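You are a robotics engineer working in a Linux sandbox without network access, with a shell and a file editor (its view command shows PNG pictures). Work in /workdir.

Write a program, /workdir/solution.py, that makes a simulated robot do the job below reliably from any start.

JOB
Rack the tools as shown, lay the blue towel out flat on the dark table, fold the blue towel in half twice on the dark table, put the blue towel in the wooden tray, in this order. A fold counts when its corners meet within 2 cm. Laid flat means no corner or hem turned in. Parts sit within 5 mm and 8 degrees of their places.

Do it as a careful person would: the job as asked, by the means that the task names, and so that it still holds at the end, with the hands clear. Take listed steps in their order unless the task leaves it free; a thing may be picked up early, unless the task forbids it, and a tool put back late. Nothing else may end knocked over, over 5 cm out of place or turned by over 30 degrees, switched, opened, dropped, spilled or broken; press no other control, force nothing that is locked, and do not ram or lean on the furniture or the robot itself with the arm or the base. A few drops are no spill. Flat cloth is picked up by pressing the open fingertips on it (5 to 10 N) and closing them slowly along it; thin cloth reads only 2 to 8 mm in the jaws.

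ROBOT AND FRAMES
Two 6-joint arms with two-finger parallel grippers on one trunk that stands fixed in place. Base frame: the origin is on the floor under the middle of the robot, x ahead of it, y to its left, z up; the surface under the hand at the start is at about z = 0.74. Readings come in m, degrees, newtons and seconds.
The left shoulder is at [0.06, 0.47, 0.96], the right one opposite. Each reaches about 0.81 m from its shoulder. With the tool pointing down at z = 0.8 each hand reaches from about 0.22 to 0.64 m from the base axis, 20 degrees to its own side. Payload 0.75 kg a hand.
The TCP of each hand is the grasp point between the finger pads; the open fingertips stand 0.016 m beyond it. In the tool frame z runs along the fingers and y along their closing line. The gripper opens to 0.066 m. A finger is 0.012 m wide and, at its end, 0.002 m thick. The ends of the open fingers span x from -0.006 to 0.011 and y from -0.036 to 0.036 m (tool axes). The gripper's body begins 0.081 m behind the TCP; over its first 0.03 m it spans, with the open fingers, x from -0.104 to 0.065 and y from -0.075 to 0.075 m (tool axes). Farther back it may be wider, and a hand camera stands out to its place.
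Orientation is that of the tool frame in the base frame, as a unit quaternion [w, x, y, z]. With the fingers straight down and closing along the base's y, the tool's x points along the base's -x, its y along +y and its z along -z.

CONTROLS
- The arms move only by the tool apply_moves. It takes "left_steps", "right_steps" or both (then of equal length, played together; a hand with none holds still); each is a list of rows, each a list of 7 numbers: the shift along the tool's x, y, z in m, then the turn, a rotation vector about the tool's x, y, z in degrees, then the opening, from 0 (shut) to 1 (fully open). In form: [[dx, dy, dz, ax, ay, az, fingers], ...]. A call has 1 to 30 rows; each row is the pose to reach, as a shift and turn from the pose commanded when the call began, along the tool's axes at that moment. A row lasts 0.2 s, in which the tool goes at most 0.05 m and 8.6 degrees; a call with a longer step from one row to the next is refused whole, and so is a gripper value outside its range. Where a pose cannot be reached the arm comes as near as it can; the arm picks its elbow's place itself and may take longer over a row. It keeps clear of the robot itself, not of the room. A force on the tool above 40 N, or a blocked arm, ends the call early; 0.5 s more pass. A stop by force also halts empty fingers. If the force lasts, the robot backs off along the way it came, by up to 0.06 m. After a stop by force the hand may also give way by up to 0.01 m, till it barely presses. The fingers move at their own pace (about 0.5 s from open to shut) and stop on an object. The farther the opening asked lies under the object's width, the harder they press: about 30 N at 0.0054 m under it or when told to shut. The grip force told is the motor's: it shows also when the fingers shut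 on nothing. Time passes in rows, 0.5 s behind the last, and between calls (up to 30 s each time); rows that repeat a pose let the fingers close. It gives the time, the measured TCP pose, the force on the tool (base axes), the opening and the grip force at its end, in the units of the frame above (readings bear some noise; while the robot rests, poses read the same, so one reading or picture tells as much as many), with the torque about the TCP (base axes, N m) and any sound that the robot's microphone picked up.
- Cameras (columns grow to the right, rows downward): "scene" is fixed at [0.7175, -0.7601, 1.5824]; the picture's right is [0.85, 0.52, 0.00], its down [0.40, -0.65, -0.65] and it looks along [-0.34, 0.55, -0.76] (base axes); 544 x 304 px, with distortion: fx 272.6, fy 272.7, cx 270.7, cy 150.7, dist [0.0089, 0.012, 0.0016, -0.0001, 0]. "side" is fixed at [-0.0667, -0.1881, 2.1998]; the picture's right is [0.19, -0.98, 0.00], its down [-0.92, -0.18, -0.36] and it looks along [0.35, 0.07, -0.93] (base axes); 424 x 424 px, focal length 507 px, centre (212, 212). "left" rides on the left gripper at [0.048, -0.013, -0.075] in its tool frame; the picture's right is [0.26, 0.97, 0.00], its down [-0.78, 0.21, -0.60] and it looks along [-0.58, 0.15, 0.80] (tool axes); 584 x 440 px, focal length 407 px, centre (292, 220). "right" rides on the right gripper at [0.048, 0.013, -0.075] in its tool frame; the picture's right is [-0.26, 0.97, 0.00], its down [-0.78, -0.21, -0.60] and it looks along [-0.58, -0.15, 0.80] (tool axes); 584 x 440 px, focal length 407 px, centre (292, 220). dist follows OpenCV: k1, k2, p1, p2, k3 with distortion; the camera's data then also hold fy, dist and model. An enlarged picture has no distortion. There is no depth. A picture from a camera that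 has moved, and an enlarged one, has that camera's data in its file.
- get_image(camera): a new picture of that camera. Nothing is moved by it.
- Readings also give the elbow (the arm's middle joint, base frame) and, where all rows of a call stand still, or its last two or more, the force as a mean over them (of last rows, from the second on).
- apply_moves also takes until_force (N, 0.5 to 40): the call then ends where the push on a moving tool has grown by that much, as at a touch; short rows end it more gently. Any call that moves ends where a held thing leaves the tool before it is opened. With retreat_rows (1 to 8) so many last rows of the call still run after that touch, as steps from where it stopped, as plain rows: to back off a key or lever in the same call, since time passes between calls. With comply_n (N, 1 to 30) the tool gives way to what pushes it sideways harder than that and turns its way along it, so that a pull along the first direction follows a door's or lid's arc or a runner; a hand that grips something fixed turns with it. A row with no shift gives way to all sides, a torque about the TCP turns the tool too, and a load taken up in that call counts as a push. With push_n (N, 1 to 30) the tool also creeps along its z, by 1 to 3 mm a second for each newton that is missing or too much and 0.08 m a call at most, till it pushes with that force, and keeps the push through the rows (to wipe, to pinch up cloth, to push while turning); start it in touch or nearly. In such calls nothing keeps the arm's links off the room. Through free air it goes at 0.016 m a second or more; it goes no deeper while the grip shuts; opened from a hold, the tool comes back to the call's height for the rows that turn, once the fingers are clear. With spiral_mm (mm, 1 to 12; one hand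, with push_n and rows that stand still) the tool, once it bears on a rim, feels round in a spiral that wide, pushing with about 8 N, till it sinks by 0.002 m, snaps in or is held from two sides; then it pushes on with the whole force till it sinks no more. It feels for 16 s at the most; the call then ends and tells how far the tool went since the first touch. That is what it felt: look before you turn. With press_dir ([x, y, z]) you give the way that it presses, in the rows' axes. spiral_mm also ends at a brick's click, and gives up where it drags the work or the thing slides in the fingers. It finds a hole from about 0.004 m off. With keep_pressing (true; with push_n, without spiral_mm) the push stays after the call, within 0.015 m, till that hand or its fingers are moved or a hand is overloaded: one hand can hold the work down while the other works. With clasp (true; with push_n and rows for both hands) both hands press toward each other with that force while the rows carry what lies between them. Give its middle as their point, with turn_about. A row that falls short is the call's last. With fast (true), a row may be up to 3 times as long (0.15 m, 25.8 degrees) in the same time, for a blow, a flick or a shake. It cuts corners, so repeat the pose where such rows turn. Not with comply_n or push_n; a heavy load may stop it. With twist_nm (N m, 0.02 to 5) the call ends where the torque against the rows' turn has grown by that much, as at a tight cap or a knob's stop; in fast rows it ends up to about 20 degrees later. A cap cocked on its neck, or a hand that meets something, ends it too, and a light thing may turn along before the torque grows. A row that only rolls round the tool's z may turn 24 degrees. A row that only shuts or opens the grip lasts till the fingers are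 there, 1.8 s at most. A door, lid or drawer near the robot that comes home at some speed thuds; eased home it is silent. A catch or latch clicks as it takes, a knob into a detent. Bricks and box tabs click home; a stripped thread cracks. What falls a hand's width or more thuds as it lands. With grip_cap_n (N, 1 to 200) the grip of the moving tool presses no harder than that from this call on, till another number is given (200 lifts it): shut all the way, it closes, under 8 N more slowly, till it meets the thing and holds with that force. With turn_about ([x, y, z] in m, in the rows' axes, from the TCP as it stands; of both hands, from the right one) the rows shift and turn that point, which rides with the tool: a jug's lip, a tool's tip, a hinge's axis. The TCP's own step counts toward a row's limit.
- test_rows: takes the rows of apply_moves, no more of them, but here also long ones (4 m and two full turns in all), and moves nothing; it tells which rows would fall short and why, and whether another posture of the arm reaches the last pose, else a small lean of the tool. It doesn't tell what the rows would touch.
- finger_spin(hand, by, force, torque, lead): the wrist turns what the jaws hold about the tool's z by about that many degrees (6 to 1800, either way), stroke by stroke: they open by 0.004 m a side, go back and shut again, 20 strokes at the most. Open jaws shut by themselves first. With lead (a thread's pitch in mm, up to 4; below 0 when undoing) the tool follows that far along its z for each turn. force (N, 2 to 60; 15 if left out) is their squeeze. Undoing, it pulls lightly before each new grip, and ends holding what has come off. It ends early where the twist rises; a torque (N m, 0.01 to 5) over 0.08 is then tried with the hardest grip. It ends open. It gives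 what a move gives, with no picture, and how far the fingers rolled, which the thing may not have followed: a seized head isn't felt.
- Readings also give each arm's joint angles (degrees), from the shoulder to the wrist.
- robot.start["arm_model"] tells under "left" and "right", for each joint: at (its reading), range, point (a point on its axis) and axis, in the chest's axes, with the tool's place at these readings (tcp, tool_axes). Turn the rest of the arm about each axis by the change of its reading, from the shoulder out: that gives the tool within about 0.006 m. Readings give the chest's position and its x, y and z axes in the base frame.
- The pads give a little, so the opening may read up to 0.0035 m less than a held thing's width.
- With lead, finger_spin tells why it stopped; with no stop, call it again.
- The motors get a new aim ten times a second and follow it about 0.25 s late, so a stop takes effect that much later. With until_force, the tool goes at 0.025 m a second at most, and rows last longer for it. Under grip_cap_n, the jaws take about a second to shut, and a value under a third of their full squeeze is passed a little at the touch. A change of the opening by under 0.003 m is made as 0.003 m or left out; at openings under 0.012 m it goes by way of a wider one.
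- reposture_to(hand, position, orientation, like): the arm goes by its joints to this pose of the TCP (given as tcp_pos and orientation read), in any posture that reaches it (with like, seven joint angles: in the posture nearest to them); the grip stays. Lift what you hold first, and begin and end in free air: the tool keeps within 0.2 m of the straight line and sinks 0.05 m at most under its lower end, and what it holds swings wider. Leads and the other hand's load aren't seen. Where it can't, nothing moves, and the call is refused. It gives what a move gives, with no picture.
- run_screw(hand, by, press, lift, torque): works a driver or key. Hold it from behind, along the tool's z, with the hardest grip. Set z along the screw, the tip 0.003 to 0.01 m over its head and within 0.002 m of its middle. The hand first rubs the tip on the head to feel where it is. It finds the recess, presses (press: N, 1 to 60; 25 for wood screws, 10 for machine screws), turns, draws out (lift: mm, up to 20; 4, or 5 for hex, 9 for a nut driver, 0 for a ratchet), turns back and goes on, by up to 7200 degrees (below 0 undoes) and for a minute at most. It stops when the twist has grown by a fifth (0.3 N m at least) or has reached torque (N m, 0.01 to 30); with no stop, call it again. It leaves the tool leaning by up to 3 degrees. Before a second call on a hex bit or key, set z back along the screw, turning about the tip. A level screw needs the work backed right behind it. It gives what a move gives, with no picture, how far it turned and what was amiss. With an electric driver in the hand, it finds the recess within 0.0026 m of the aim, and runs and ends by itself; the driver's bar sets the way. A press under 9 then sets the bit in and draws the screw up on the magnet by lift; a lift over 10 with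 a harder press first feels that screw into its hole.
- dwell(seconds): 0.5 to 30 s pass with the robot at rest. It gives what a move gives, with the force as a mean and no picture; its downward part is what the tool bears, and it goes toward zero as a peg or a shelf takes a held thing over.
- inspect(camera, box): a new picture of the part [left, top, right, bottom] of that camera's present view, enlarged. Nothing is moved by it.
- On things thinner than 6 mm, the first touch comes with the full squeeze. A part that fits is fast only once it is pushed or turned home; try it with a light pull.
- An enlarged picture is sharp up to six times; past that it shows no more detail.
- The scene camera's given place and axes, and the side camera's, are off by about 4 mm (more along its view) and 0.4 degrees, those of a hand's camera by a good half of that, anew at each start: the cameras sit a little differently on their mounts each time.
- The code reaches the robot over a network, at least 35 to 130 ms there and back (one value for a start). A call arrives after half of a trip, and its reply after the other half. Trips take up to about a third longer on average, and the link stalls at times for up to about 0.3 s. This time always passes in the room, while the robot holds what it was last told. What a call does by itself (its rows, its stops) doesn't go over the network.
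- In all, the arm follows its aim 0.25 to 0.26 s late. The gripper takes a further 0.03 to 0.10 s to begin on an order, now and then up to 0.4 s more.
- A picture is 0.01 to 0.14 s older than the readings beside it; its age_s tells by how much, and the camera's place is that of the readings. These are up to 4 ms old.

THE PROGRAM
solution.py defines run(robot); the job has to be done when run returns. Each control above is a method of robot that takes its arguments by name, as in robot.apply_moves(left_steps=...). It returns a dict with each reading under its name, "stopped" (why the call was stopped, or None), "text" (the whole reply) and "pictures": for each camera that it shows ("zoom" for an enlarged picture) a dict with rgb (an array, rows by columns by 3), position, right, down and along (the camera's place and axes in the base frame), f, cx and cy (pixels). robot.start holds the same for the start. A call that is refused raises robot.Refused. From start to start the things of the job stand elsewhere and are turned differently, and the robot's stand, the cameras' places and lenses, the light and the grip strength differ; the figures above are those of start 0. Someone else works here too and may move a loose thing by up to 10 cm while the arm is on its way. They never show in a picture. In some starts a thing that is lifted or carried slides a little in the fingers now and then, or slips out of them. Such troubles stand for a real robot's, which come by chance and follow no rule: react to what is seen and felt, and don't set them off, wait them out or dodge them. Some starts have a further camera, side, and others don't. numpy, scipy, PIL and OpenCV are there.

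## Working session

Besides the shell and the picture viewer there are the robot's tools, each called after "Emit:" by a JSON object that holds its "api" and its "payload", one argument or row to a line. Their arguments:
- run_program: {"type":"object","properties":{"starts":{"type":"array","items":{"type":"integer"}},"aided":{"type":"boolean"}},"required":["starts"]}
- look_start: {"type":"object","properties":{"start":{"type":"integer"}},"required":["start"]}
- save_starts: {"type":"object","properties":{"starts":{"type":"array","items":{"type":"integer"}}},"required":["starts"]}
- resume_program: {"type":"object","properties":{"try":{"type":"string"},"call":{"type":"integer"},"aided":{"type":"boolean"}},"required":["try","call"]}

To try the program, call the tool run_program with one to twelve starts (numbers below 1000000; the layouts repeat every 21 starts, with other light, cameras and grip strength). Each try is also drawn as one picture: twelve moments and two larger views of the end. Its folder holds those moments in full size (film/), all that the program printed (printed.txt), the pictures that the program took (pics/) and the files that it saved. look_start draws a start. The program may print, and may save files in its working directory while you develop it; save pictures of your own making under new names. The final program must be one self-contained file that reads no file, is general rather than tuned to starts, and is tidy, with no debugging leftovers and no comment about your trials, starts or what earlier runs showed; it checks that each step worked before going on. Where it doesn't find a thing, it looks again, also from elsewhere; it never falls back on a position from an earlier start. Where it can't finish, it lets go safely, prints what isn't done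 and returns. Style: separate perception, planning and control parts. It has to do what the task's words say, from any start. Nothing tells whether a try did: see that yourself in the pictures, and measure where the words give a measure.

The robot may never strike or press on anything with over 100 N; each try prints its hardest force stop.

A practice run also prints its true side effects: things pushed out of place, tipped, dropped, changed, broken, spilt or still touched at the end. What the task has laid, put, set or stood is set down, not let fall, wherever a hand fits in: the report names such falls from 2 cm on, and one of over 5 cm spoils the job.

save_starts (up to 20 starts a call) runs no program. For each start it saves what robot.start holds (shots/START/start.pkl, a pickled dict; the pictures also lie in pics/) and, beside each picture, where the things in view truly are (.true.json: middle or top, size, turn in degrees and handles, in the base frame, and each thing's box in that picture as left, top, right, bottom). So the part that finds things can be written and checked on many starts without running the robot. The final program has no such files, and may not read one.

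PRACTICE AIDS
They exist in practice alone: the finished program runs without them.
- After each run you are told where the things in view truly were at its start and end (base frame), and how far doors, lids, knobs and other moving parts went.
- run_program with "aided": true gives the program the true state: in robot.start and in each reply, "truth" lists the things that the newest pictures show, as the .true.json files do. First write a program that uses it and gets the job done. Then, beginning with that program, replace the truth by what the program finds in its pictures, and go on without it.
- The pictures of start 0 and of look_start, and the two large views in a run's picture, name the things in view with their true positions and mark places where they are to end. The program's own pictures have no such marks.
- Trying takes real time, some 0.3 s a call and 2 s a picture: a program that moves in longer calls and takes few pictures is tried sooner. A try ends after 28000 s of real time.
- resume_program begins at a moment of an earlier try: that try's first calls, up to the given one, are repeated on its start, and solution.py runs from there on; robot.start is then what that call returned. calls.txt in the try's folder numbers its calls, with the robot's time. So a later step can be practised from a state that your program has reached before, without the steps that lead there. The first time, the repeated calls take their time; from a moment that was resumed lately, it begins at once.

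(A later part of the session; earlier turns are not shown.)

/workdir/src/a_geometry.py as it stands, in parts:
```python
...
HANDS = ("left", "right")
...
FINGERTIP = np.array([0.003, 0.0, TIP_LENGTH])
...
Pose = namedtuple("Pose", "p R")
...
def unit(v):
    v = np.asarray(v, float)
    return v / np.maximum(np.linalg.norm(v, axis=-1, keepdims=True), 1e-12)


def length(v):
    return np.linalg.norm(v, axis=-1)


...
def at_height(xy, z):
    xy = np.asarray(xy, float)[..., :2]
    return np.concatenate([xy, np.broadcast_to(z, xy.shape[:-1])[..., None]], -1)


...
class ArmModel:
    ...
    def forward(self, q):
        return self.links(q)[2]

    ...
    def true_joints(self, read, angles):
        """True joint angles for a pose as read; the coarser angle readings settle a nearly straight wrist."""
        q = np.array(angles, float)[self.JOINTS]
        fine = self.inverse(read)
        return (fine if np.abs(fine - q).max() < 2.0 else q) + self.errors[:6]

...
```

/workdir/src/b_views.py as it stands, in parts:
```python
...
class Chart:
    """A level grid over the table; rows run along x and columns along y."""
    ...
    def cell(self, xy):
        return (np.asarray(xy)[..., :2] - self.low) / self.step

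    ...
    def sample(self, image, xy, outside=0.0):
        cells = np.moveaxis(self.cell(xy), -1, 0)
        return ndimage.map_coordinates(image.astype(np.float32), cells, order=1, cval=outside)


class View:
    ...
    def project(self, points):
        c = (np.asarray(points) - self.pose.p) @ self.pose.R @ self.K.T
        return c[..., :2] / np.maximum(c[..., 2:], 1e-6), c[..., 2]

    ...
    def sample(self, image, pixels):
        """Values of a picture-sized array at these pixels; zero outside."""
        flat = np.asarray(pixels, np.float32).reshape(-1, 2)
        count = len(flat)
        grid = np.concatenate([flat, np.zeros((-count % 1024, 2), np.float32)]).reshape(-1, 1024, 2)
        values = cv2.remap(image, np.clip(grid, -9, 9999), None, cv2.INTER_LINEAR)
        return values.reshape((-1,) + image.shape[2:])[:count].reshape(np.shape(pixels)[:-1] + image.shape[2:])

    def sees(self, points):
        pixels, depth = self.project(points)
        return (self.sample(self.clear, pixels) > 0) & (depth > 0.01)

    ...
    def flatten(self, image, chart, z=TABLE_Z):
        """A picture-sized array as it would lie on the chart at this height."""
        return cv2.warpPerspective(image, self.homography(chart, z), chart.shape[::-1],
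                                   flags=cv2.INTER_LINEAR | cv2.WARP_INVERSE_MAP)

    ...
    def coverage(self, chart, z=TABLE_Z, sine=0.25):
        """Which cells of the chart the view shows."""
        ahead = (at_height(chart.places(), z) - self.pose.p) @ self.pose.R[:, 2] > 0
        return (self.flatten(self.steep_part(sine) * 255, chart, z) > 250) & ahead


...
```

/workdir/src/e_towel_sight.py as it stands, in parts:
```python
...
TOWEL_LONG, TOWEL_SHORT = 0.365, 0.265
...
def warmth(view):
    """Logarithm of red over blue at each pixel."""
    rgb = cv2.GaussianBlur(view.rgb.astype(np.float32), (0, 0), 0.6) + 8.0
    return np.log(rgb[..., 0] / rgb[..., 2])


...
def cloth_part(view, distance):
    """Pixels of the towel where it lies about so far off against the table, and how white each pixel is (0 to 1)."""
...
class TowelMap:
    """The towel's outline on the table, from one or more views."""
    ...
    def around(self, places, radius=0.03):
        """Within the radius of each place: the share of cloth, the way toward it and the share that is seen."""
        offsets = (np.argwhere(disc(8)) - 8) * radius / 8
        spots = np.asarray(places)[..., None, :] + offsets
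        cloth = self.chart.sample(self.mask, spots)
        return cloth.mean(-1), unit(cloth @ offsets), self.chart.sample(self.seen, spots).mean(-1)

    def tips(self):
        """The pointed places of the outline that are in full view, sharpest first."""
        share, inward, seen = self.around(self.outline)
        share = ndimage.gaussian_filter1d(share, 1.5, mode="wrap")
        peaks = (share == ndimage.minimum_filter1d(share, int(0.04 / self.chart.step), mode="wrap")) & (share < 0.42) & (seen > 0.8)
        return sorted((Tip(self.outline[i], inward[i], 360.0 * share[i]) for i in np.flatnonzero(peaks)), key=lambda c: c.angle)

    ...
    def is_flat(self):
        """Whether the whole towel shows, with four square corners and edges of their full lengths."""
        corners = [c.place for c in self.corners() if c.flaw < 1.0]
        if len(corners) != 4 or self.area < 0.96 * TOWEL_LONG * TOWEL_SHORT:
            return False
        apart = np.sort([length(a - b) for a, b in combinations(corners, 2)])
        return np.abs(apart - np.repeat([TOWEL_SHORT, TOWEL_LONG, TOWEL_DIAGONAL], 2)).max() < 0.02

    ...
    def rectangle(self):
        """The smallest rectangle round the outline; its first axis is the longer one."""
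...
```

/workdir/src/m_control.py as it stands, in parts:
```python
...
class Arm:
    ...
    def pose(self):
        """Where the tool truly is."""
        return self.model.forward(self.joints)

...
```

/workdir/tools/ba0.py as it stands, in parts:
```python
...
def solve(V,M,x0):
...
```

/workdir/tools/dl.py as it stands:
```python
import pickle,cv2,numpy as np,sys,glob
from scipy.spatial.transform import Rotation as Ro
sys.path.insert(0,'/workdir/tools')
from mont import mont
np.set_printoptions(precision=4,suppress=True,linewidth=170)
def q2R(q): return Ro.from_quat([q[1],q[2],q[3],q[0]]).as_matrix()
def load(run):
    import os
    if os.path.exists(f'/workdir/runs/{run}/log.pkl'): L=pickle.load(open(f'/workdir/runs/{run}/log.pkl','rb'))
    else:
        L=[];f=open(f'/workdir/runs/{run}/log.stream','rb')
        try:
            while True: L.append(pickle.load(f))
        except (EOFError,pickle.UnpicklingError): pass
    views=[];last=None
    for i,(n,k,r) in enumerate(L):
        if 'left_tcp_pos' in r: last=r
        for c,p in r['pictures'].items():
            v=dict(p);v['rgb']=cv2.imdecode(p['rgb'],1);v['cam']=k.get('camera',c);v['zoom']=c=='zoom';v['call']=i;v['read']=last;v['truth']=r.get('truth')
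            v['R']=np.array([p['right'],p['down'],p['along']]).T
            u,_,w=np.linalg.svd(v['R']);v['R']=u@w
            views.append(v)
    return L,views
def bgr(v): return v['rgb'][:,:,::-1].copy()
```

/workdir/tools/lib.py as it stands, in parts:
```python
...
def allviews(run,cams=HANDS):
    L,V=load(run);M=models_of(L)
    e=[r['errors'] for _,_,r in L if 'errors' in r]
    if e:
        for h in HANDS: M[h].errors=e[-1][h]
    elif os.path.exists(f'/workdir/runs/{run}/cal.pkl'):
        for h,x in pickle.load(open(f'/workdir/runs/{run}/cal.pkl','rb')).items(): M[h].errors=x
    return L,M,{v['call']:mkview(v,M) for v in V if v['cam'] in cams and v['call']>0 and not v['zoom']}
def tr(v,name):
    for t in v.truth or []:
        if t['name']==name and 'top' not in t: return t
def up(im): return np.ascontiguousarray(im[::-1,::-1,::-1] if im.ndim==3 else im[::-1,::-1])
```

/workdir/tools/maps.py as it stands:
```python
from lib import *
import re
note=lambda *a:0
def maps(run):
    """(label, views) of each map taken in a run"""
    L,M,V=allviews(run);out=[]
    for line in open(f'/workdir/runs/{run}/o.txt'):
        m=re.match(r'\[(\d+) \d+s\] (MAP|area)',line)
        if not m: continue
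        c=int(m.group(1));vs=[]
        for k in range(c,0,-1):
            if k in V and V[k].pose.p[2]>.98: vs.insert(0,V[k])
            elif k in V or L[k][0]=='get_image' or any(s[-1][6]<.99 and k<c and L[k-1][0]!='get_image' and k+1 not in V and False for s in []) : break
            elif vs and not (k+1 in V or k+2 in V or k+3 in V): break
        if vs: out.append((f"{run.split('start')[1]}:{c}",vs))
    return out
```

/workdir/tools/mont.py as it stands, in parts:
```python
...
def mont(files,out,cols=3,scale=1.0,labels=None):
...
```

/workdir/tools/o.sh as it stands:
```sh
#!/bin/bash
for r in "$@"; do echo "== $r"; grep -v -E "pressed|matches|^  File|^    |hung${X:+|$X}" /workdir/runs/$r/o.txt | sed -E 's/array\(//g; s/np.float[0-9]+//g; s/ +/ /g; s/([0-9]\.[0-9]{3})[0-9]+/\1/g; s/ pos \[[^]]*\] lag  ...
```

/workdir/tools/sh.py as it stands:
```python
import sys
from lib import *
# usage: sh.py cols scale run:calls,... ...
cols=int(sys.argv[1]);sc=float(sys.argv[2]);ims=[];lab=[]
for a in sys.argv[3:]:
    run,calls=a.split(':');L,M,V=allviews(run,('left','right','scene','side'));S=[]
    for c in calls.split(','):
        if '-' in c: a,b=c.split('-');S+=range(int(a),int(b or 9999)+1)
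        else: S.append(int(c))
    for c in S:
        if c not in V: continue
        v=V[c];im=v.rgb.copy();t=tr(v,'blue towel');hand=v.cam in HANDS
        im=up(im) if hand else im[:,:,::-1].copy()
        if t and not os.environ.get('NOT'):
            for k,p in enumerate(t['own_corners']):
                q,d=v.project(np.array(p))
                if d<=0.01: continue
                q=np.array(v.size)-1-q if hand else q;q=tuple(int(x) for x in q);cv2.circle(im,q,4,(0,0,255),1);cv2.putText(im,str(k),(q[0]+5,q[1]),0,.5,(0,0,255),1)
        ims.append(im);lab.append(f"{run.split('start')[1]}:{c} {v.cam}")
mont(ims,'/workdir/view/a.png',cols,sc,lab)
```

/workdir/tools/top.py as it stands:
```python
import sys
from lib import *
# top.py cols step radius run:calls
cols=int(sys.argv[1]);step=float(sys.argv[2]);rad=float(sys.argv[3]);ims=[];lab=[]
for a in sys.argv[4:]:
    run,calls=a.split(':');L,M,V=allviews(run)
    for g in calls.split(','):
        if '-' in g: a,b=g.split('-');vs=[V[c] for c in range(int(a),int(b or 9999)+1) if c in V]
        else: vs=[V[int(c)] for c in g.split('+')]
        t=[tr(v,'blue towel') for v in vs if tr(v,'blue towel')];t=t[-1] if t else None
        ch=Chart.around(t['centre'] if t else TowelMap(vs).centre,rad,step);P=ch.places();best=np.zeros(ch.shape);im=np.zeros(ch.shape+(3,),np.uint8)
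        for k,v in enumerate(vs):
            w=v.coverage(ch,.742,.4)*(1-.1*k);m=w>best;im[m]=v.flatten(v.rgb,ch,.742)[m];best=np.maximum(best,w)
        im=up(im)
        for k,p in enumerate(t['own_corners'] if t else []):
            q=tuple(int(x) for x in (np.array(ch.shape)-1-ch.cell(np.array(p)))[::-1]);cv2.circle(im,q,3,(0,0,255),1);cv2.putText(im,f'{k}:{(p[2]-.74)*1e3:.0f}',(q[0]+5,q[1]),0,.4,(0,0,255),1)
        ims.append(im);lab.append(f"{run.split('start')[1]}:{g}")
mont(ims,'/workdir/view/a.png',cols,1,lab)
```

View /workdir/view/a.png

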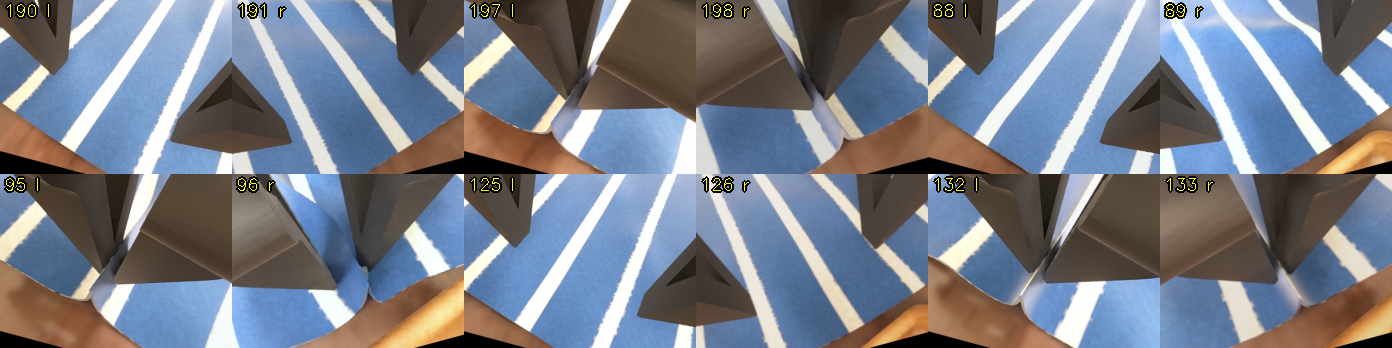

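```bash
cd /workdir/tools; python3 sh.py 3 .8 032_start5:197,198 032_start14:95,96 032_start56:132,133; python3 - <<'E'
from lib import *
for run,cs in (('032_start5',(194,195,196)),('032_start14',(92,93,94)),('032_start56',(129,130,131))):
    L,M,V=allviews(run)
    for c in cs:
        r=L[c][2];o=[]
        for h in HANDS:
            m=M[h];rd=Pose(np.array(r[h+'_tcp_pos']),q2R(r[h+'_orientation']));P=m.forward(m.true_joints(rd,r[h+'_joint angles']))
            o.append('%s tip %s lean %.1f tilt %.0f T %s'%(h[0],((P.p+P.R@FINGERTIP)*1e3).round(1),np.degrees(np.arcsin(P.R[2,1]))*np.sign(P.R[0,1]),np.degrees(np.arcsin(P.R[2,0])),r[h+'_wrist_torque']))
        print(run,c,*o)
E
```

```text
032_start5 194 l tip [404.4 129.9 741.1] lean -0.4 tilt 0 T [0.11, 0.05, 0.06] r tip [ 417.3 -197.2  741.8] lean -0.0 tilt -0 T [-0.08, 0.16, 0.02]
032_start5 195 l tip [405.5 128.8 740.4] lean -0.2 tilt 0 T [0.14, -0.02, 0.02] r tip [ 418.  -196.5  741.1] lean 0.2 tilt -0 T [-0.22, 0.41, -0.03]
032_start5 196 l tip [405.7 125.6 740.5] lean 0.1 tilt -0 T [-0.05, -0.02, 0.05] r tip [ 417.9 -196.   741.1] lean 0.1 tilt -0 T [0.01, -0.14, 0.01]
032_start14 92 l tip [441.3 247.4 741.7] lean 0.3 tilt -0 T [0.12, 0.14, -0.05] r tip [424.5 -80.  742.7] lean -0.1 tilt 0 T [-0.14, 0.11, 0.02]
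032_start14 93 l tip [441.8 247.4 741.4] lean 0.4 tilt -0 T [0.2, 0.43, -0.06] r tip [425.3 -78.9 742.2] lean 0.1 tilt 0 T [-0.15, 0.24, 0.05]
032_start14 94 l tip [441.1 246.  741.2] lean 0.4 tilt -0 T [0.19, 0.13, 0.02] r tip [425.5 -75.9 742.5] lean 0.3 tilt -1 T [0.03, -0.04, -0.01]
032_start56 129 l tip [450.3 254.1 741.6] lean 0.0 tilt 0 T [0.06, 0.19, 0.06] r tip [426.2 -77.7 742. ] lean -0.1 tilt 0 T [0.06, -0.08, 0.05]
032_start56 130 l tip [451.2 254.  741.1] lean 0.2 tilt 0 T [0.12, 0.47, 0.03] r tip [427.4 -76.9 741.4] lean -0.1 tilt -0 T [-0.17, 0.15, 0.03]
032_start56 131 l tip [452.5 251.7 741.3] lean 0.4 tilt 0 T [0.01, -0.03, 0.01] r tip [429.7 -73.2 741.5] lean 0.5 tilt -0 T [-0.13, 0.08, -0.04]
```

View /workdir/view/a.png

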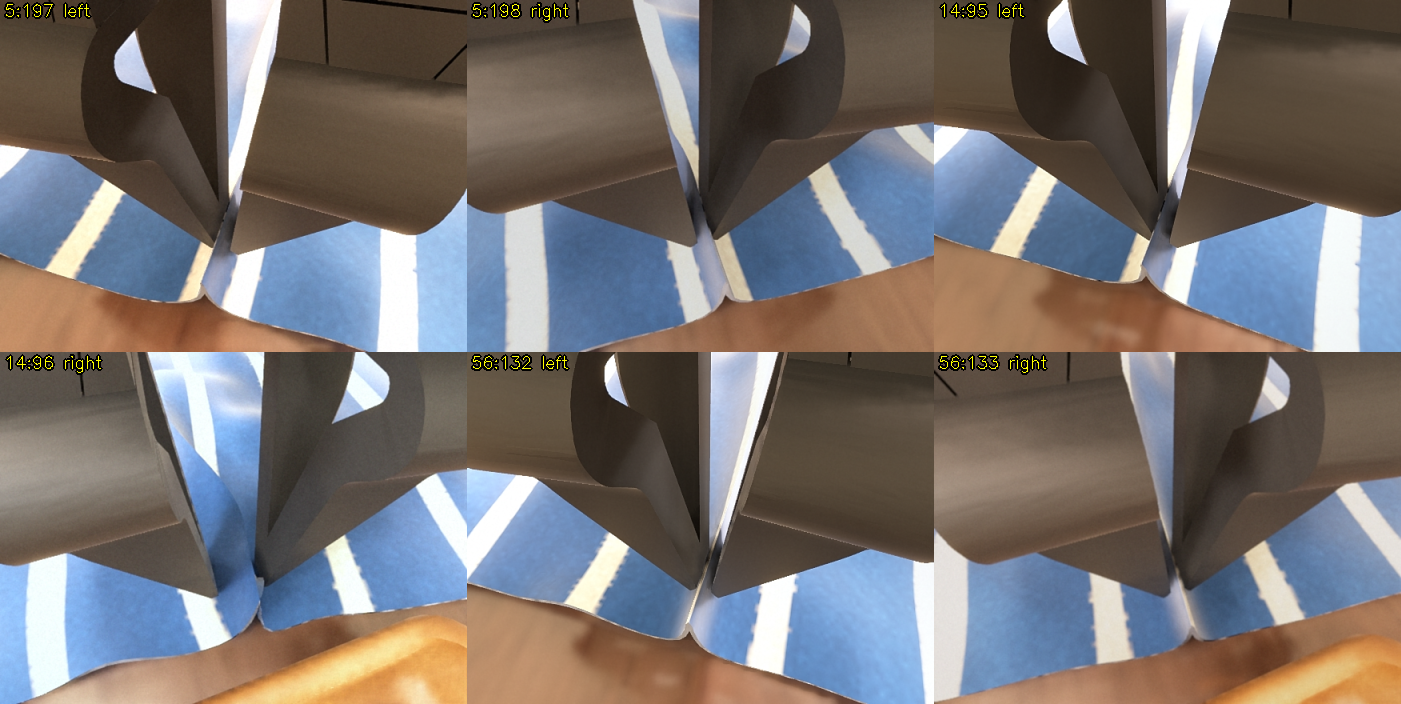

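```bash
cd /workdir/tools; python3 - <<'E'
from lib import *
from scipy.signal import find_peaks
for run,cs,pc,mc in (('032_start5',(190,191),195,(184,188)),('032_start14',(88,89),93,(82,86)),('032_start56',(125,126),130,(119,123))):
    L,M,V=allviews(run);r=L[pc][2];mv=[V[c] for c in range(mc[0],mc[1]+1) if c in V];T=np.array(tr(mv[-1],'blue towel')['own_corners'])[:,:2]
    for c in cs:
        v=V[c];h=v.cam;m=M[h];P=m.forward(m.true_joints(Pose(np.array(r[h+'_tcp_pos']),q2R(r[h+'_orientation'])),r[h+'_joint angles']));tip=(P.p+P.R@FINGERTIP)[:2];u=unit(P.R[:2,1]);u*=np.sign(u[0])
        s=np.arange(-.17,.17,.0005);pts=at_height(tip+s[:,None]*u,.742)
        for w in [v]+mv:
            px,_=w.project(pts);g=w.sample(warmth(w),px);ok=w.sees(pts);rgb=w.sample(w.rgb.astype(np.float32),px)
            k=find_peaks(ndimage.gaussian_filter1d(np.where(ok,rgb[:,0],0),4),prominence=25)[0];cl=w.sample(cloth_part(w,1.15*(w.pose.p[2]-.742))[0],px)>0
            print(run[-3:],h[0],w.call,w.cam[0],'stripes',(s[k]*1e3).round(),'edges',(s[cl&ok][[0,-1]]*1e3).round())
        print('   truth',[round(float(1e3*np.linalg.solve(np.stack([u,T[a]-T[b]],1),T[a]-tip)[0])) for a,b in ((0,3),(1,2))])
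E
```

```text
rt5 l 190 l stripes [-78. -34.  10.  54. 100.] edges [-103.  117.]
rt5 l 184 l stripes [-144. -121.  -78.  -34.   11.   55.] edges [-131.   69.]
rt5 l 186 l stripes [-149. -120.  -78.  -34.   12.   55.  103.  143.] edges [-130.  147.]
rt5 l 188 r stripes [ 11.  54. 101. 141.] edges [-13. 146.]
   truth [-133, 139]
rt5 r 191 r stripes [-78. -33.  11.  55.  99.] edges [-103.  117.]
rt5 r 184 l stripes [-76. -32.  11.  56.  99. 140.] edges [-88. 144.]Traceback (most recent call last):
  File "<stdin>", line 11, in <module>
IndexError: index 0 is out of bounds for axis 0 with size 0
```

```bash
cd /workdir/tools; cat > apex.py <<'E'
import sys
from lib import *
from scipy.signal import find_peaks
def stripes(run,cs,pc):
    L,M,V=allviews(run);r=L[pc][2]
    for c in cs:
        v=V[c];h=v.cam;m=M[h];P=m.forward(m.true_joints(Pose(np.array(r[h+'_tcp_pos']),q2R(r[h+'_orientation'])),r[h+'_joint angles']));tip=(P.p+P.R@FINGERTIP)[:2];u=unit(P.R[:2,1]);u*=np.sign(u[0])
        s=np.arange(-.17,.17,.0005);pts=at_height(tip+s[:,None]*u,.742);px,_=v.project(pts);ok=v.sees(pts);rgb=v.sample(v.rgb.astype(np.float32),px)
        print(run,h[0],'stripes',(s[find_peaks(ndimage.gaussian_filter1d(np.where(ok,rgb[:,0],0),4),prominence=25)[0]]*1e3).round())
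if __name__=='__main__':
  for a in (('032_start14',(88,89),93),('032_start56',(125,126),130)): stripes(*a)
E
python3 apex.py; grep -h -E "FOLD1|FLAT" -A1 ../runs/0{27,28,29,30,31}*/o.txt | cut -c1-160 | head; python3 top.py 3 .0012 .235 032_start5:215-218,245-248,272-275 032_start14:111-114,143-146,170-173 032_start56:148-151,180-183,206-209
```

```text
032_start14 l stripes [-74. -30.  15.  58. 104.]
032_start14 r stripes [-79. -35.  10.  55.  99.]
032_start56 l stripes [-79. -34.  10.  55.  99.]
032_start56 r stripes [-84. -39.   5.  49.  93.]
```

View /workdir/view/a.png

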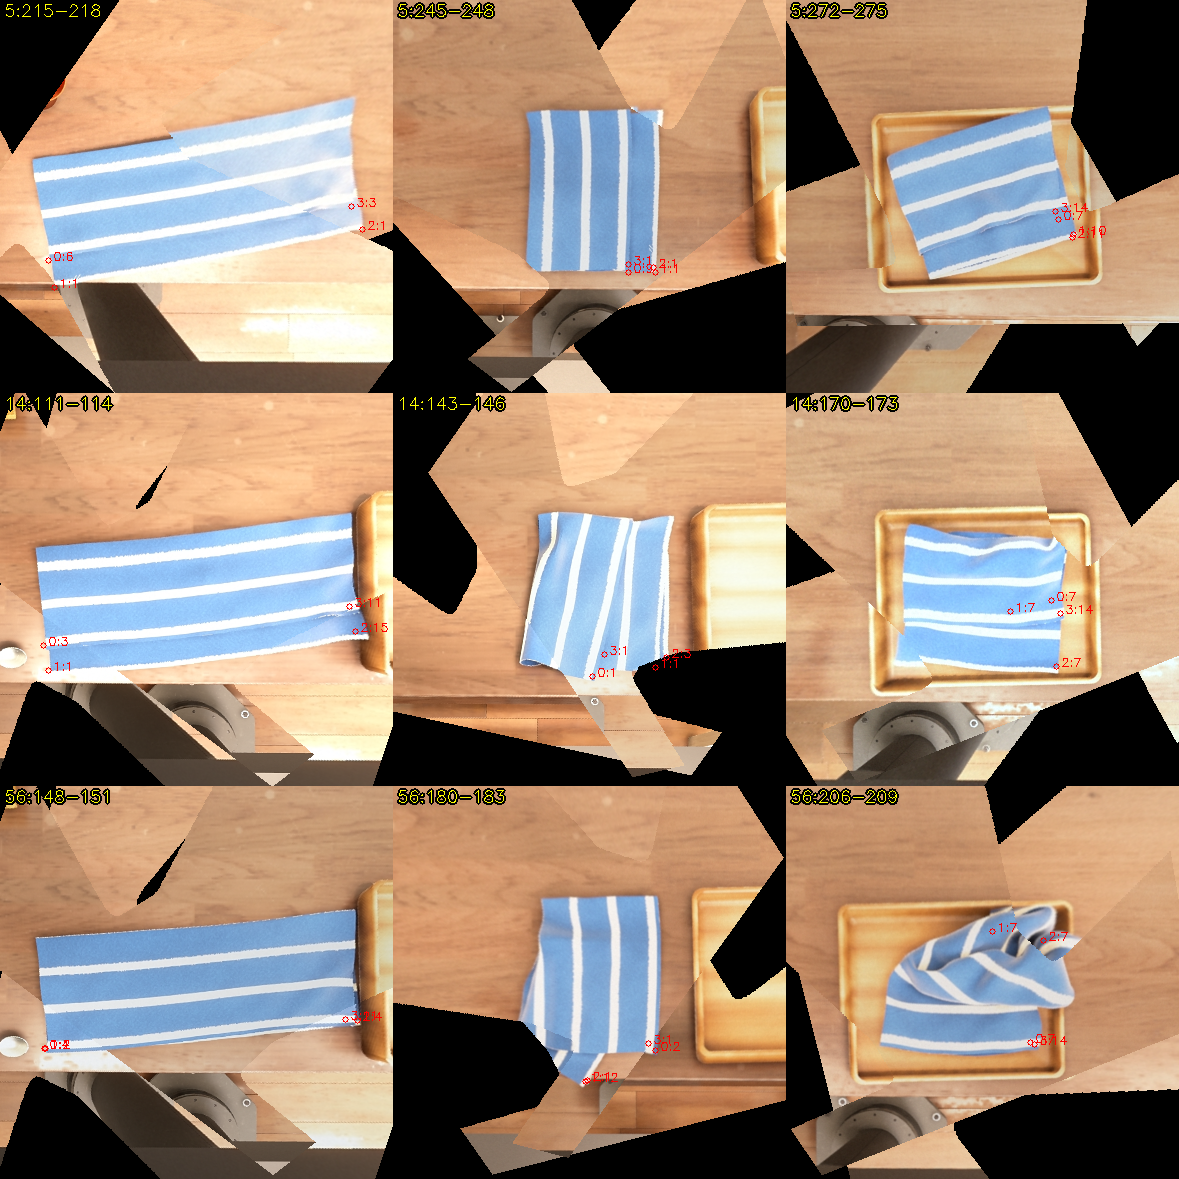

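```bash
cd /workdir/tools; cat > zc.py <<'E'
import sys
from lib import *
ims=[];lab=[]
for a in sys.argv[1:]:
    run,g,ks=a.split(':');L,M,V=allviews(run);a,b=map(int,g.split('-'));vs=[V[c] for c in range(a,b+1) if c in V];m=TowelMap(vs);T=np.array([t for t in (tr(v,'blue towel') for v in vs) if t][-1]['own_corners'])
    for k in map(int,ks):
        ch=Chart.around(T[k],.05,.0005);v=max(vs,key=lambda v:v.coverage(ch,.742,.4).mean()-.3*length(v.pose.p[:2]-T[k,:2]));im=v.flatten(v.rgb,ch,.742)
        for p in ch.cell(m.outline): cv2.circle(im,(int(p[1]),int(p[0])),0,(0,255,0))
        cv2.circle(im,(100,100),3,(255,0,0));ims.append(up(im));lab.append(f"{run.split('start')[1]}:{a} {k} z{(T[k,2]-.74)*1e3:.0f}")
mont(ims,'/workdir/view/a.png',7,1,lab)
E
python3 zc.py 032_start18:200-204:21 032_start39:95-99:1 032_start39:131-135:12 032_start47:184-188:31 032_start5:79-83:23 032_start5:115-118:0 032_start18:131-135:0 032_start26:217-221:2 032_start35:164-168:3 032_start39:166-170:0123 032_start56:83-87:0123
```

```text
(no output)
```

View /workdir/view/a.png

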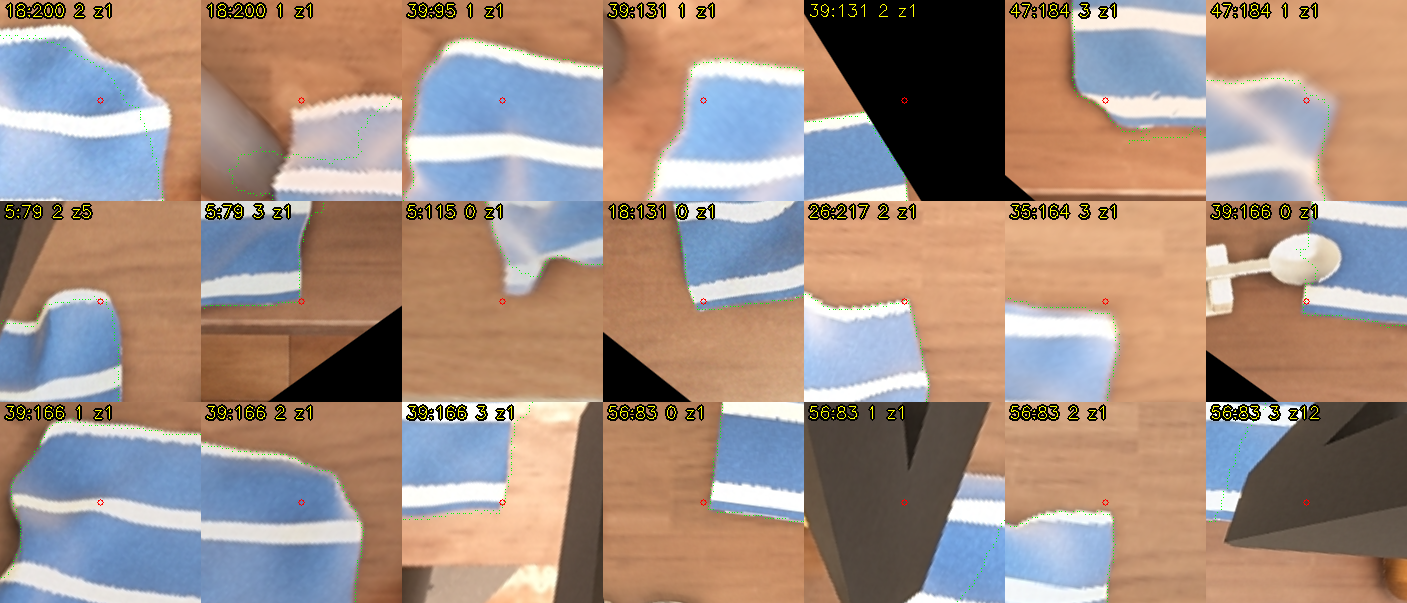

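```bash
cd /workdir; cat > tools/laid.py <<'E'
import re,sys,glob,numpy as np
def cs(l): return np.array([list(map(int,g.split())) for g in re.findall(r'\[\s*(-?\d+\s+-?\d+\s+\d+)\s*\]',l)][:4],float)
for f in sorted(glob.glob(f'/workdir/runs/{sys.argv[1]}_*/o.txt')):
    Ls=open(f).read().split('FLAT')[0].split('\n');kind='';last=None
    for i,l in enumerate(Ls):
        if '] hems' in l: kind='again'
        if '] wing' in l: kind='wing'
        if '] tip' in l: kind=''
        if '] pinched' in l: w=l.split('pinched')[1]
        if '] laid' in l and kind:
            C=cs(l);tips=np.array([[float(x) for x in g.split(',')] for g in re.findall(r'array\(\[([^\]]*)\]',l)]);m=next((x for x in Ls[i:] if 'MAP' in x),None)
            if m is None or len(C)<4: continue
            D=cs(m);o=[];c=C[:,:2].mean(0)
            for t in tips:
                k=np.argmin(np.linalg.norm(C[:,:2]-t,axis=1));s=np.sign(t-c);opp=(k+2)%4
                o.append('%d at %s z%2d -> %s'%(k,((C[k,:2]-t)*s).round(),C[k,2]-740,((D[k,:2]-t)*s).round()))
            E=[np.linalg.norm(D[a]-D[b]) for a,b in ((0,1),(2,3),(0,3),(1,2))]
            print(f.split('start')[1][:-6],l[1:4],kind,'fwd' if tips[:,0].mean()>c[0] else 'back',*o,np.round(E),m[-4:])
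E
python3 tools/laid.py 032 | sed 's/\.//g; s/  */ /g'
```

```text
14 70 wing fwd 1 at [11 10] z 1 -> [51 44] 2 at [21 14] z15 -> [59 55] [273 270 372 362] 099
18 120 wing back 0 at [-2 -2] z 5 -> [36 27] 3 at [ 2 15] z 1 -> [39 46] [264 271 339 371] 095
18 155 again back 0 at [ -6 -10] z 1 -> [-11 -13] 3 at [ 1 11] z 1 -> [37 50] [209 271 289 369] 091
18 189 again fwd 1 at [20 37] z 1 -> [47 71] 2 at [5 3] z 2 -> [14 14] [263 237 370 336] 098
25 108 wing back 1 at [11 19] z 5 -> [52 36] 2 at [4 1] z 6 -> [11 9] [275 222 349 315] 09
25 143 again back 1 at [12 16] z 1 -> [52 46] 2 at [-63 24] z 6 -> [31 88] [273 235 246 315] 078
26 132 wing fwd 1 at [17 10] z 2 -> [36 65] 2 at [17 2] z 1 -> [29 21] [262 248 371 355] 095
26 167 again back 0 at [ 5 13] z 1 -> [51 54] 3 at [9 8] z 1 -> [47 45] [261 268 369 372] 097
26 202 again fwd 1 at [14 17] z 1 -> [56 44] 2 at [25 -7] z 1 -> [66 46] [271 271 374 358] 098
35 86 wing back 0 at [-7 7] z23 -> [16 20] 2 at [-3 24] z 1 -> [24 26] [ 43 201 341 303] 061
35 118 again fwd 0 at [-28 16] z13 -> [-16 37] 3 at [0 3] z23 -> [16 30] [103 204 333 371] 075
35 151 again back 1 at [15 7] z 1 -> [53 50] 2 at [-5 -1] z 1 -> [41 42] [272 271 375 360] 10
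35 187 again fwd 0 at [5 4] z 4 -> [53 37] 3 at [ 3 -15] z 1 -> [ 9 -11] [262 227 301 366] 088
39 83 wing fwd 1 at [20 0] z 1 -> [23 0] 2 at [ 3 22] z 1 -> [49 55] [252 269 365 321] 097
39 118 again fwd 1 at [ 0 47] z 1 -> [ 6 59] 2 at [26 9] z 1 -> [62 28] [266 272 364 349] 099
39 154 again fwd 1 at [-23 -15] z 1 -> [25 13] 2 at [4 2] z 4 -> [18 16] [236 238 370 263] 093
47 64 wing fwd 1 at [ 2 15] z 6 -> [10 45] 3 at [-15 5] z 1 -> [26 32] [273 110 333 331] 061
47 138 wing fwd 2 at [-2 22] z 8 -> [35 49] 1 at [-11 -15] z 1 -> [-17 -17] [216 235 364 302] 089
47 170 again back 3 at [3 1] z 1 -> [43 39] 0 at [-1 23] z 1 -> [60 49] [258 255 355 365] 098
5 70 wing fwd 1 at [13 11] z 9 -> [46 43] 2 at [ 3 -0] z37 -> [26 38] [270 264 370 348] 096
5 102 again back 0 at [ 5 21] z 1 -> [40 34] 3 at [16 14] z 1 -> [58 44] [268 274 345 373] 096
5 138 again fwd 1 at [13 15] z 1 -> [54 44] 2 at [-2 1] z 5 -> [39 48] [273 263 373 363] 10
5 171 again fwd 1 at [1 8] z 1 -> [43 43] 2 at [25 -0] z 1 -> [60 46] [273 271 370 360] 097
56 70 wing fwd 1 at [-4 17] z 1 -> [33 50] 2 at [13 19] z 1 -> [59 50] [231 262 371 366] 093
56 107 again back 0 at [-10 23] z 1 -> [50 62] 3 at [14 -6] z 1 -> [53 32] [268 269 363 375] 099
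7 82 wing back 3 at [ 31 -10] z 1 -> [41 -8] 0 at [17 -0] z 1 -> [32 31] [267 195 290 375] 073
7 119 again fwd 2 at [32 2] z 1 -> [ 49 -20] 1 at [17 13] z 1 -> [54 43] [272 197 199 288] 059
```

```bash
cd /workdir; for s in 4 18 26 35 47 7 25; do grep -E "\] (tip|wing)" runs/032_start$s/o.txt | sed -E 's/np.float[0-9]+//g; s/array//g; s/Corner\(place=//g; s/inward=\(\[[^]]*\]\), //g; s/(long_edge|flaw)=//g; s/([0-9]\.[0-9]{2})[0-9]+/\1/g; s/0\.([0-9])/.\1/g; s/[(),]//g; s/ +/ /g; s/\[ /[/g; s/ 74[012]\]/]/g' | awk -v s=$s '{print s,$1,$3}' | tr '\n' ' '; echo; done
```

```text
4 [22 tip 4 [44 wing 4 [98 tip 4 [120 wing 4 [122 wing 4 [149 tip 4 [172 wing 4 [174 wing 4 [199 tip 
18 [24 tip 18 [47 wing 18 [49 wing 18 [78 tip 18 [102 wing 
26 [23 tip 26 [45 wing 26 [47 wing 26 [79 tip 26 [101 wing 
35 [30 tip 35 [53 wing 35 [55 wing 
47 [23 tip 47 [45 wing 47 [47 wing 47 [96 tip 47 [119 wing 47 [121 wing 
7 [21 tip 7 [42 tip 7 [65 wing 7 [149 tip 7 [172 wing 
25 [23 tip 25 [68 tip 25 [91 wing 25 [177 tip 
```

```bash
cd /workdir/tools; python3 top.py 5 .0017 .235 032_start4:44,120-122,172-174 032_start18:47-49,102 032_start26:45-47,101 032_start35:53-55 032_start47:45-47,119-121 032_start7:65,172 032_start25:91 032_start4:78-82 032_start35:95-99
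```

```text
(no output)
```

View /workdir/view/a.png

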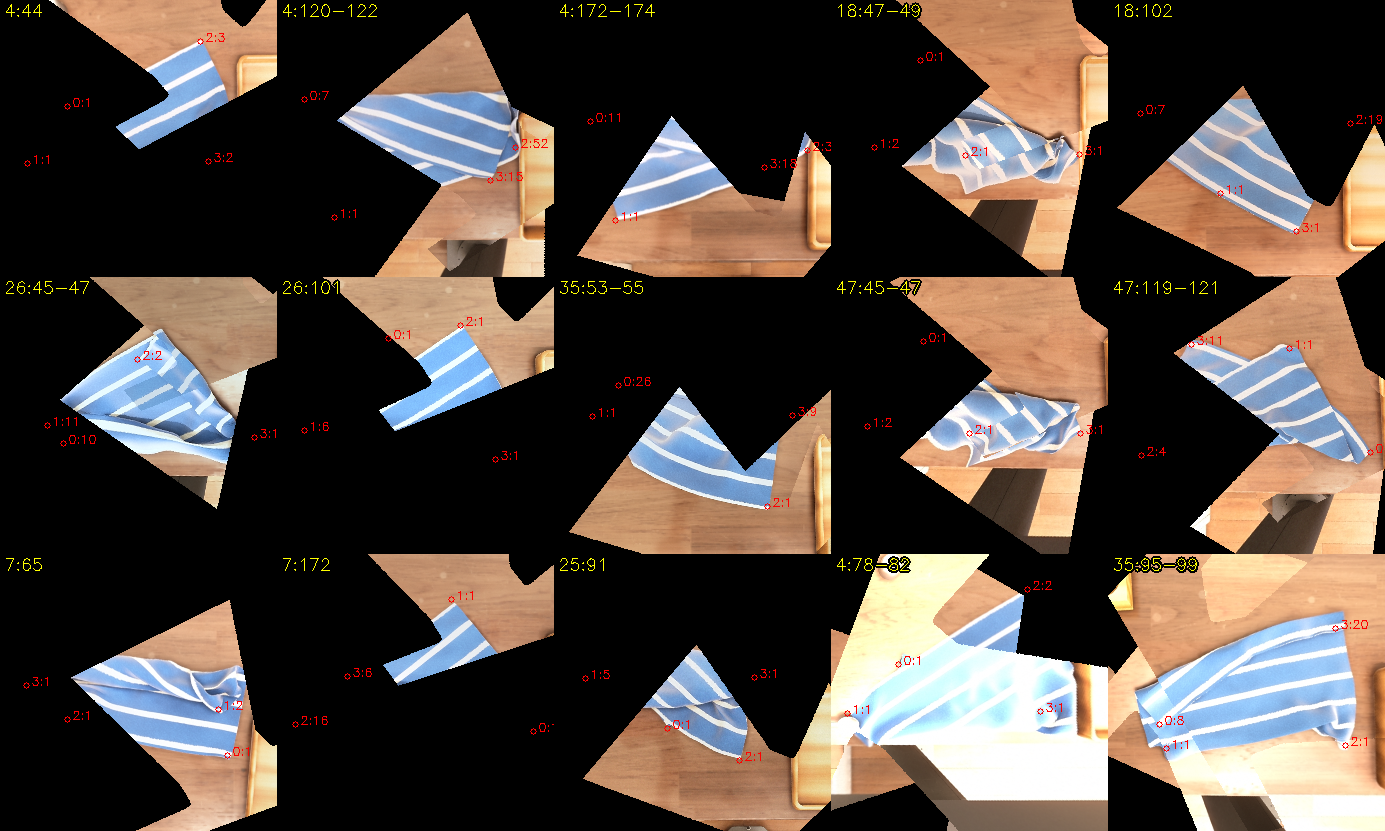

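```bash
cd /workdir/tools; cat > flat.py <<'E'
from maps import *
rows=[]
for f in sorted(glob.glob('/workdir/runs/0[1-9]*/o.txt')):
    run=f.split('/')[-2]
    if len(sys.argv)>1 and not any(run.startswith(a) for a in sys.argv[1:]): continue
    if not re.search(r'(MAP )?area (0\.9|1\.0)',open(f).read()): continue
    for lab,vs in maps(run):
        t=[x for x in (tr(v,'blue towel') for v in vs) if x]
        if not t or t[-1]['lies_open']<.88: continue
        m=TowelMap(vs);T=np.array(t[-1]['own_corners']);box=m.rectangle()
        loc=(m.outline-box.centre)@box.axes.T;S=np.array([[1,1],[1,-1],[-1,-1],[-1,1]]);C=m.outline[(loc@S.T).argmax(0)]
        sh,_,seen=m.around(C,.02);E=length(C-np.roll(C,-1,0))-np.tile([TOWEL_SHORT,TOWEL_LONG],2)
        k=length(C[:,None]-T[:,:2]).argmin(1);inn=((C-T[k,:2])*unit(S@box.axes)).sum(1)
        print(run[:3],lab.ljust(7),t[-1]['lies_open'],'in',(inn*1e3).round().astype(int),'sh',(sh*100).round().astype(int),'E',(E*1e3).round().astype(int),'seen %.1f'%seen.min(),m.is_flat())
E
python3 flat.py | sed 's/  */ /g'
```

```text
016 35:75 0.97 in [ 3 -7 -2 4] sh [35 32 32 29] E [-14 6 7 -12] seen 1.0 False
016 35:111 0.97 in [ 1 -6 -1 4] sh [30 29 22 30] E [-1 -3 1 9] seen 1.0 True
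016 47:140 0.93 in [-5 4 11 -1] sh [28 25 27 27] E [ 11 -13 -18 10] seen 1.0 False
019 14:87 0.96 in [-6 -3 -3 6] sh [26 29 31 29] E [-21 10 5 -1] seen 1.0 False
019 14:118 0.97 in [ 1 -6 -2 5] sh [21 36 28 32] E [-9 0 -7 3] seen 0.8 False
019 14:142 0.96 in [ 0 -4 -3 4] sh [25 33 29 31] E [-13 0 -10 4] seen 1.0 False
019 14:166 0.97 in [ 1 -7 -4 5] sh [27 33 29 35] E [ -7 -5 -12 -5] seen 1.0 False
019 14:197 0.95 in [ 1 -4 -2 4] sh [27 31 31 33] E [ -6 4 -21 -5] seen 1.0 False
019 18:158 0.98 in [ 4 -5 -5 0] sh [30 44 32 31] E [-13 -12 4 9] seen 1.0 False
019 4:168 0.96 in [ -7 1 5 -19] sh [26 29 34 16] E [ 2 -4 0 -31] seen 1.0 False
019 5:90 0.93 in [-4 2 26 0] sh [27 29 34 32] E [ 3 -19 -32 4] seen 0.9 False
019 5:131 0.88 in [-4 2 30 5] sh [29 30 30 21] E [ -8 -8 -34 -22] seen 1.0 False
019 5:167 0.9 in [-4 3 3 35] sh [26 29 29 46] E [ -5 8 -8 -71] seen 1.0 False
021 35:9 0.97 in [ 3 -6 -4 4] sh [33 32 31 29] E [-14 4 7 -11] seen 1.0 False
022 14:14 0.96 in [-6 -3 -2 4] sh [27 30 31 31] E [-21 9 7 -4] seen 1.0 False
027 14:15 0.97 in [-6 -7 -3 6] sh [26 32 32 32] E [-22 5 6 2] seen 1.0 False
028 14:15 0.97 in [-6 -7 -3 7] sh [26 32 32 31] E [-22 5 6 3] seen 1.0 False
030 14:15 0.97 in [-6 -7 -3 6] sh [27 32 32 33] E [-21 5 6 0] seen 1.0 False
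031 14:15 0.97 in [-6 -6 -3 7] sh [26 31 32 32] E [-22 6 6 3] seen 1.0 False
032 14:86 0.99 in [ 0 -5 -2 5] sh [29 28 27 34] E [ 8 -1 4 4] seen 1.0 True
032 18:135 0.95 in [ 5 -2 -6 0] sh [32 31 30 28] E [ -4 4 6 -26] seen 1.0 False
032 18:170 0.91 in [45 -3 -6 0] sh [41 34 29 29] E [-66 1 7 -25] seen 1.0 False
032 18:204 0.98 in [ 5 -3 12 0] sh [32 32 47 27] E [ -4 -27 -13 7] seen 1.0 False
032 25:124 0.9 in [-4 1 13 30] sh [29 31 26 39] E [ 10 -11 -32 -12] seen 1.0 False
032 26:148 0.95 in [-3 -1 1 6] sh [26 35 26 28] E [ -5 -11 -14 12] seen 1.0 False
032 26:183 0.97 in [-5 -2 2 -1] sh [33 34 26 28] E [-4 4 2 0] seen 0.9 False
032 26:221 0.98 in [-5 1 2 -2] sh [34 27 29 27] E [ 8 -8 4 6] seen 1.0 False
032 35:168 1.0 in [ 0 -7 -1 3] sh [32 30 33 32] E [ 5 10 4 -8] seen 1.0 False
032 35:204 0.88 in [ 1 -5 25 3] sh [31 30 36 32] E [ -1 4 -78 -2] seen 1.0 False
032 39:99 0.97 in [ 4 30 -5 2] sh [28 41 29 31] E [ 14 -32 4 0] seen 0.8 False
032 39:135 0.99 in [25 -2 -6 1] sh [32 34 30 30] E [ 10 -16 6 20] seen 1.0 False
032 39:170 0.93 in [ 5 45 21 2] sh [27 37 39 31] E [ 7 -57 -13 5] seen 0.9 False
032 47:151 0.89 in [-2 0 48 -2] sh [42 26 40 33] E [-25 2 -64 -5] seen 1.0 False
032 47:188 0.98 in [ 8 0 2 -3] sh [39 29 38 36] E [-10 -2 -7 2] seen 1.0 False
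032 5:83 0.96 in [-2 4 3 -2] sh [27 29 32 31] E [ 8 -16 1 3] seen 1.0 False
032 5:118 0.96 in [-6 4 1 0] sh [27 28 32 31] E [ 2 9 11 -22] seen 1.0 False
032 5:151 1.0 in [-3 4 2 -1] sh [27 29 34 32] E [ 8 2 -4 7] seen 1.0 False
032 5:188 0.97 in [-4 2 1 -1] sh [29 30 30 32] E [ 8 -3 5 3] seen 1.0 True
032 56:87 0.93 in [ 1 8 -2 4] sh [27 31 31 40] E [-17 2 -4 3] seen 1.0 False
032 56:123 0.99 in [ 0 -6 -1 4] sh [29 26 28 36] E [ 2 10 4 -4] seen 1.0 True
```

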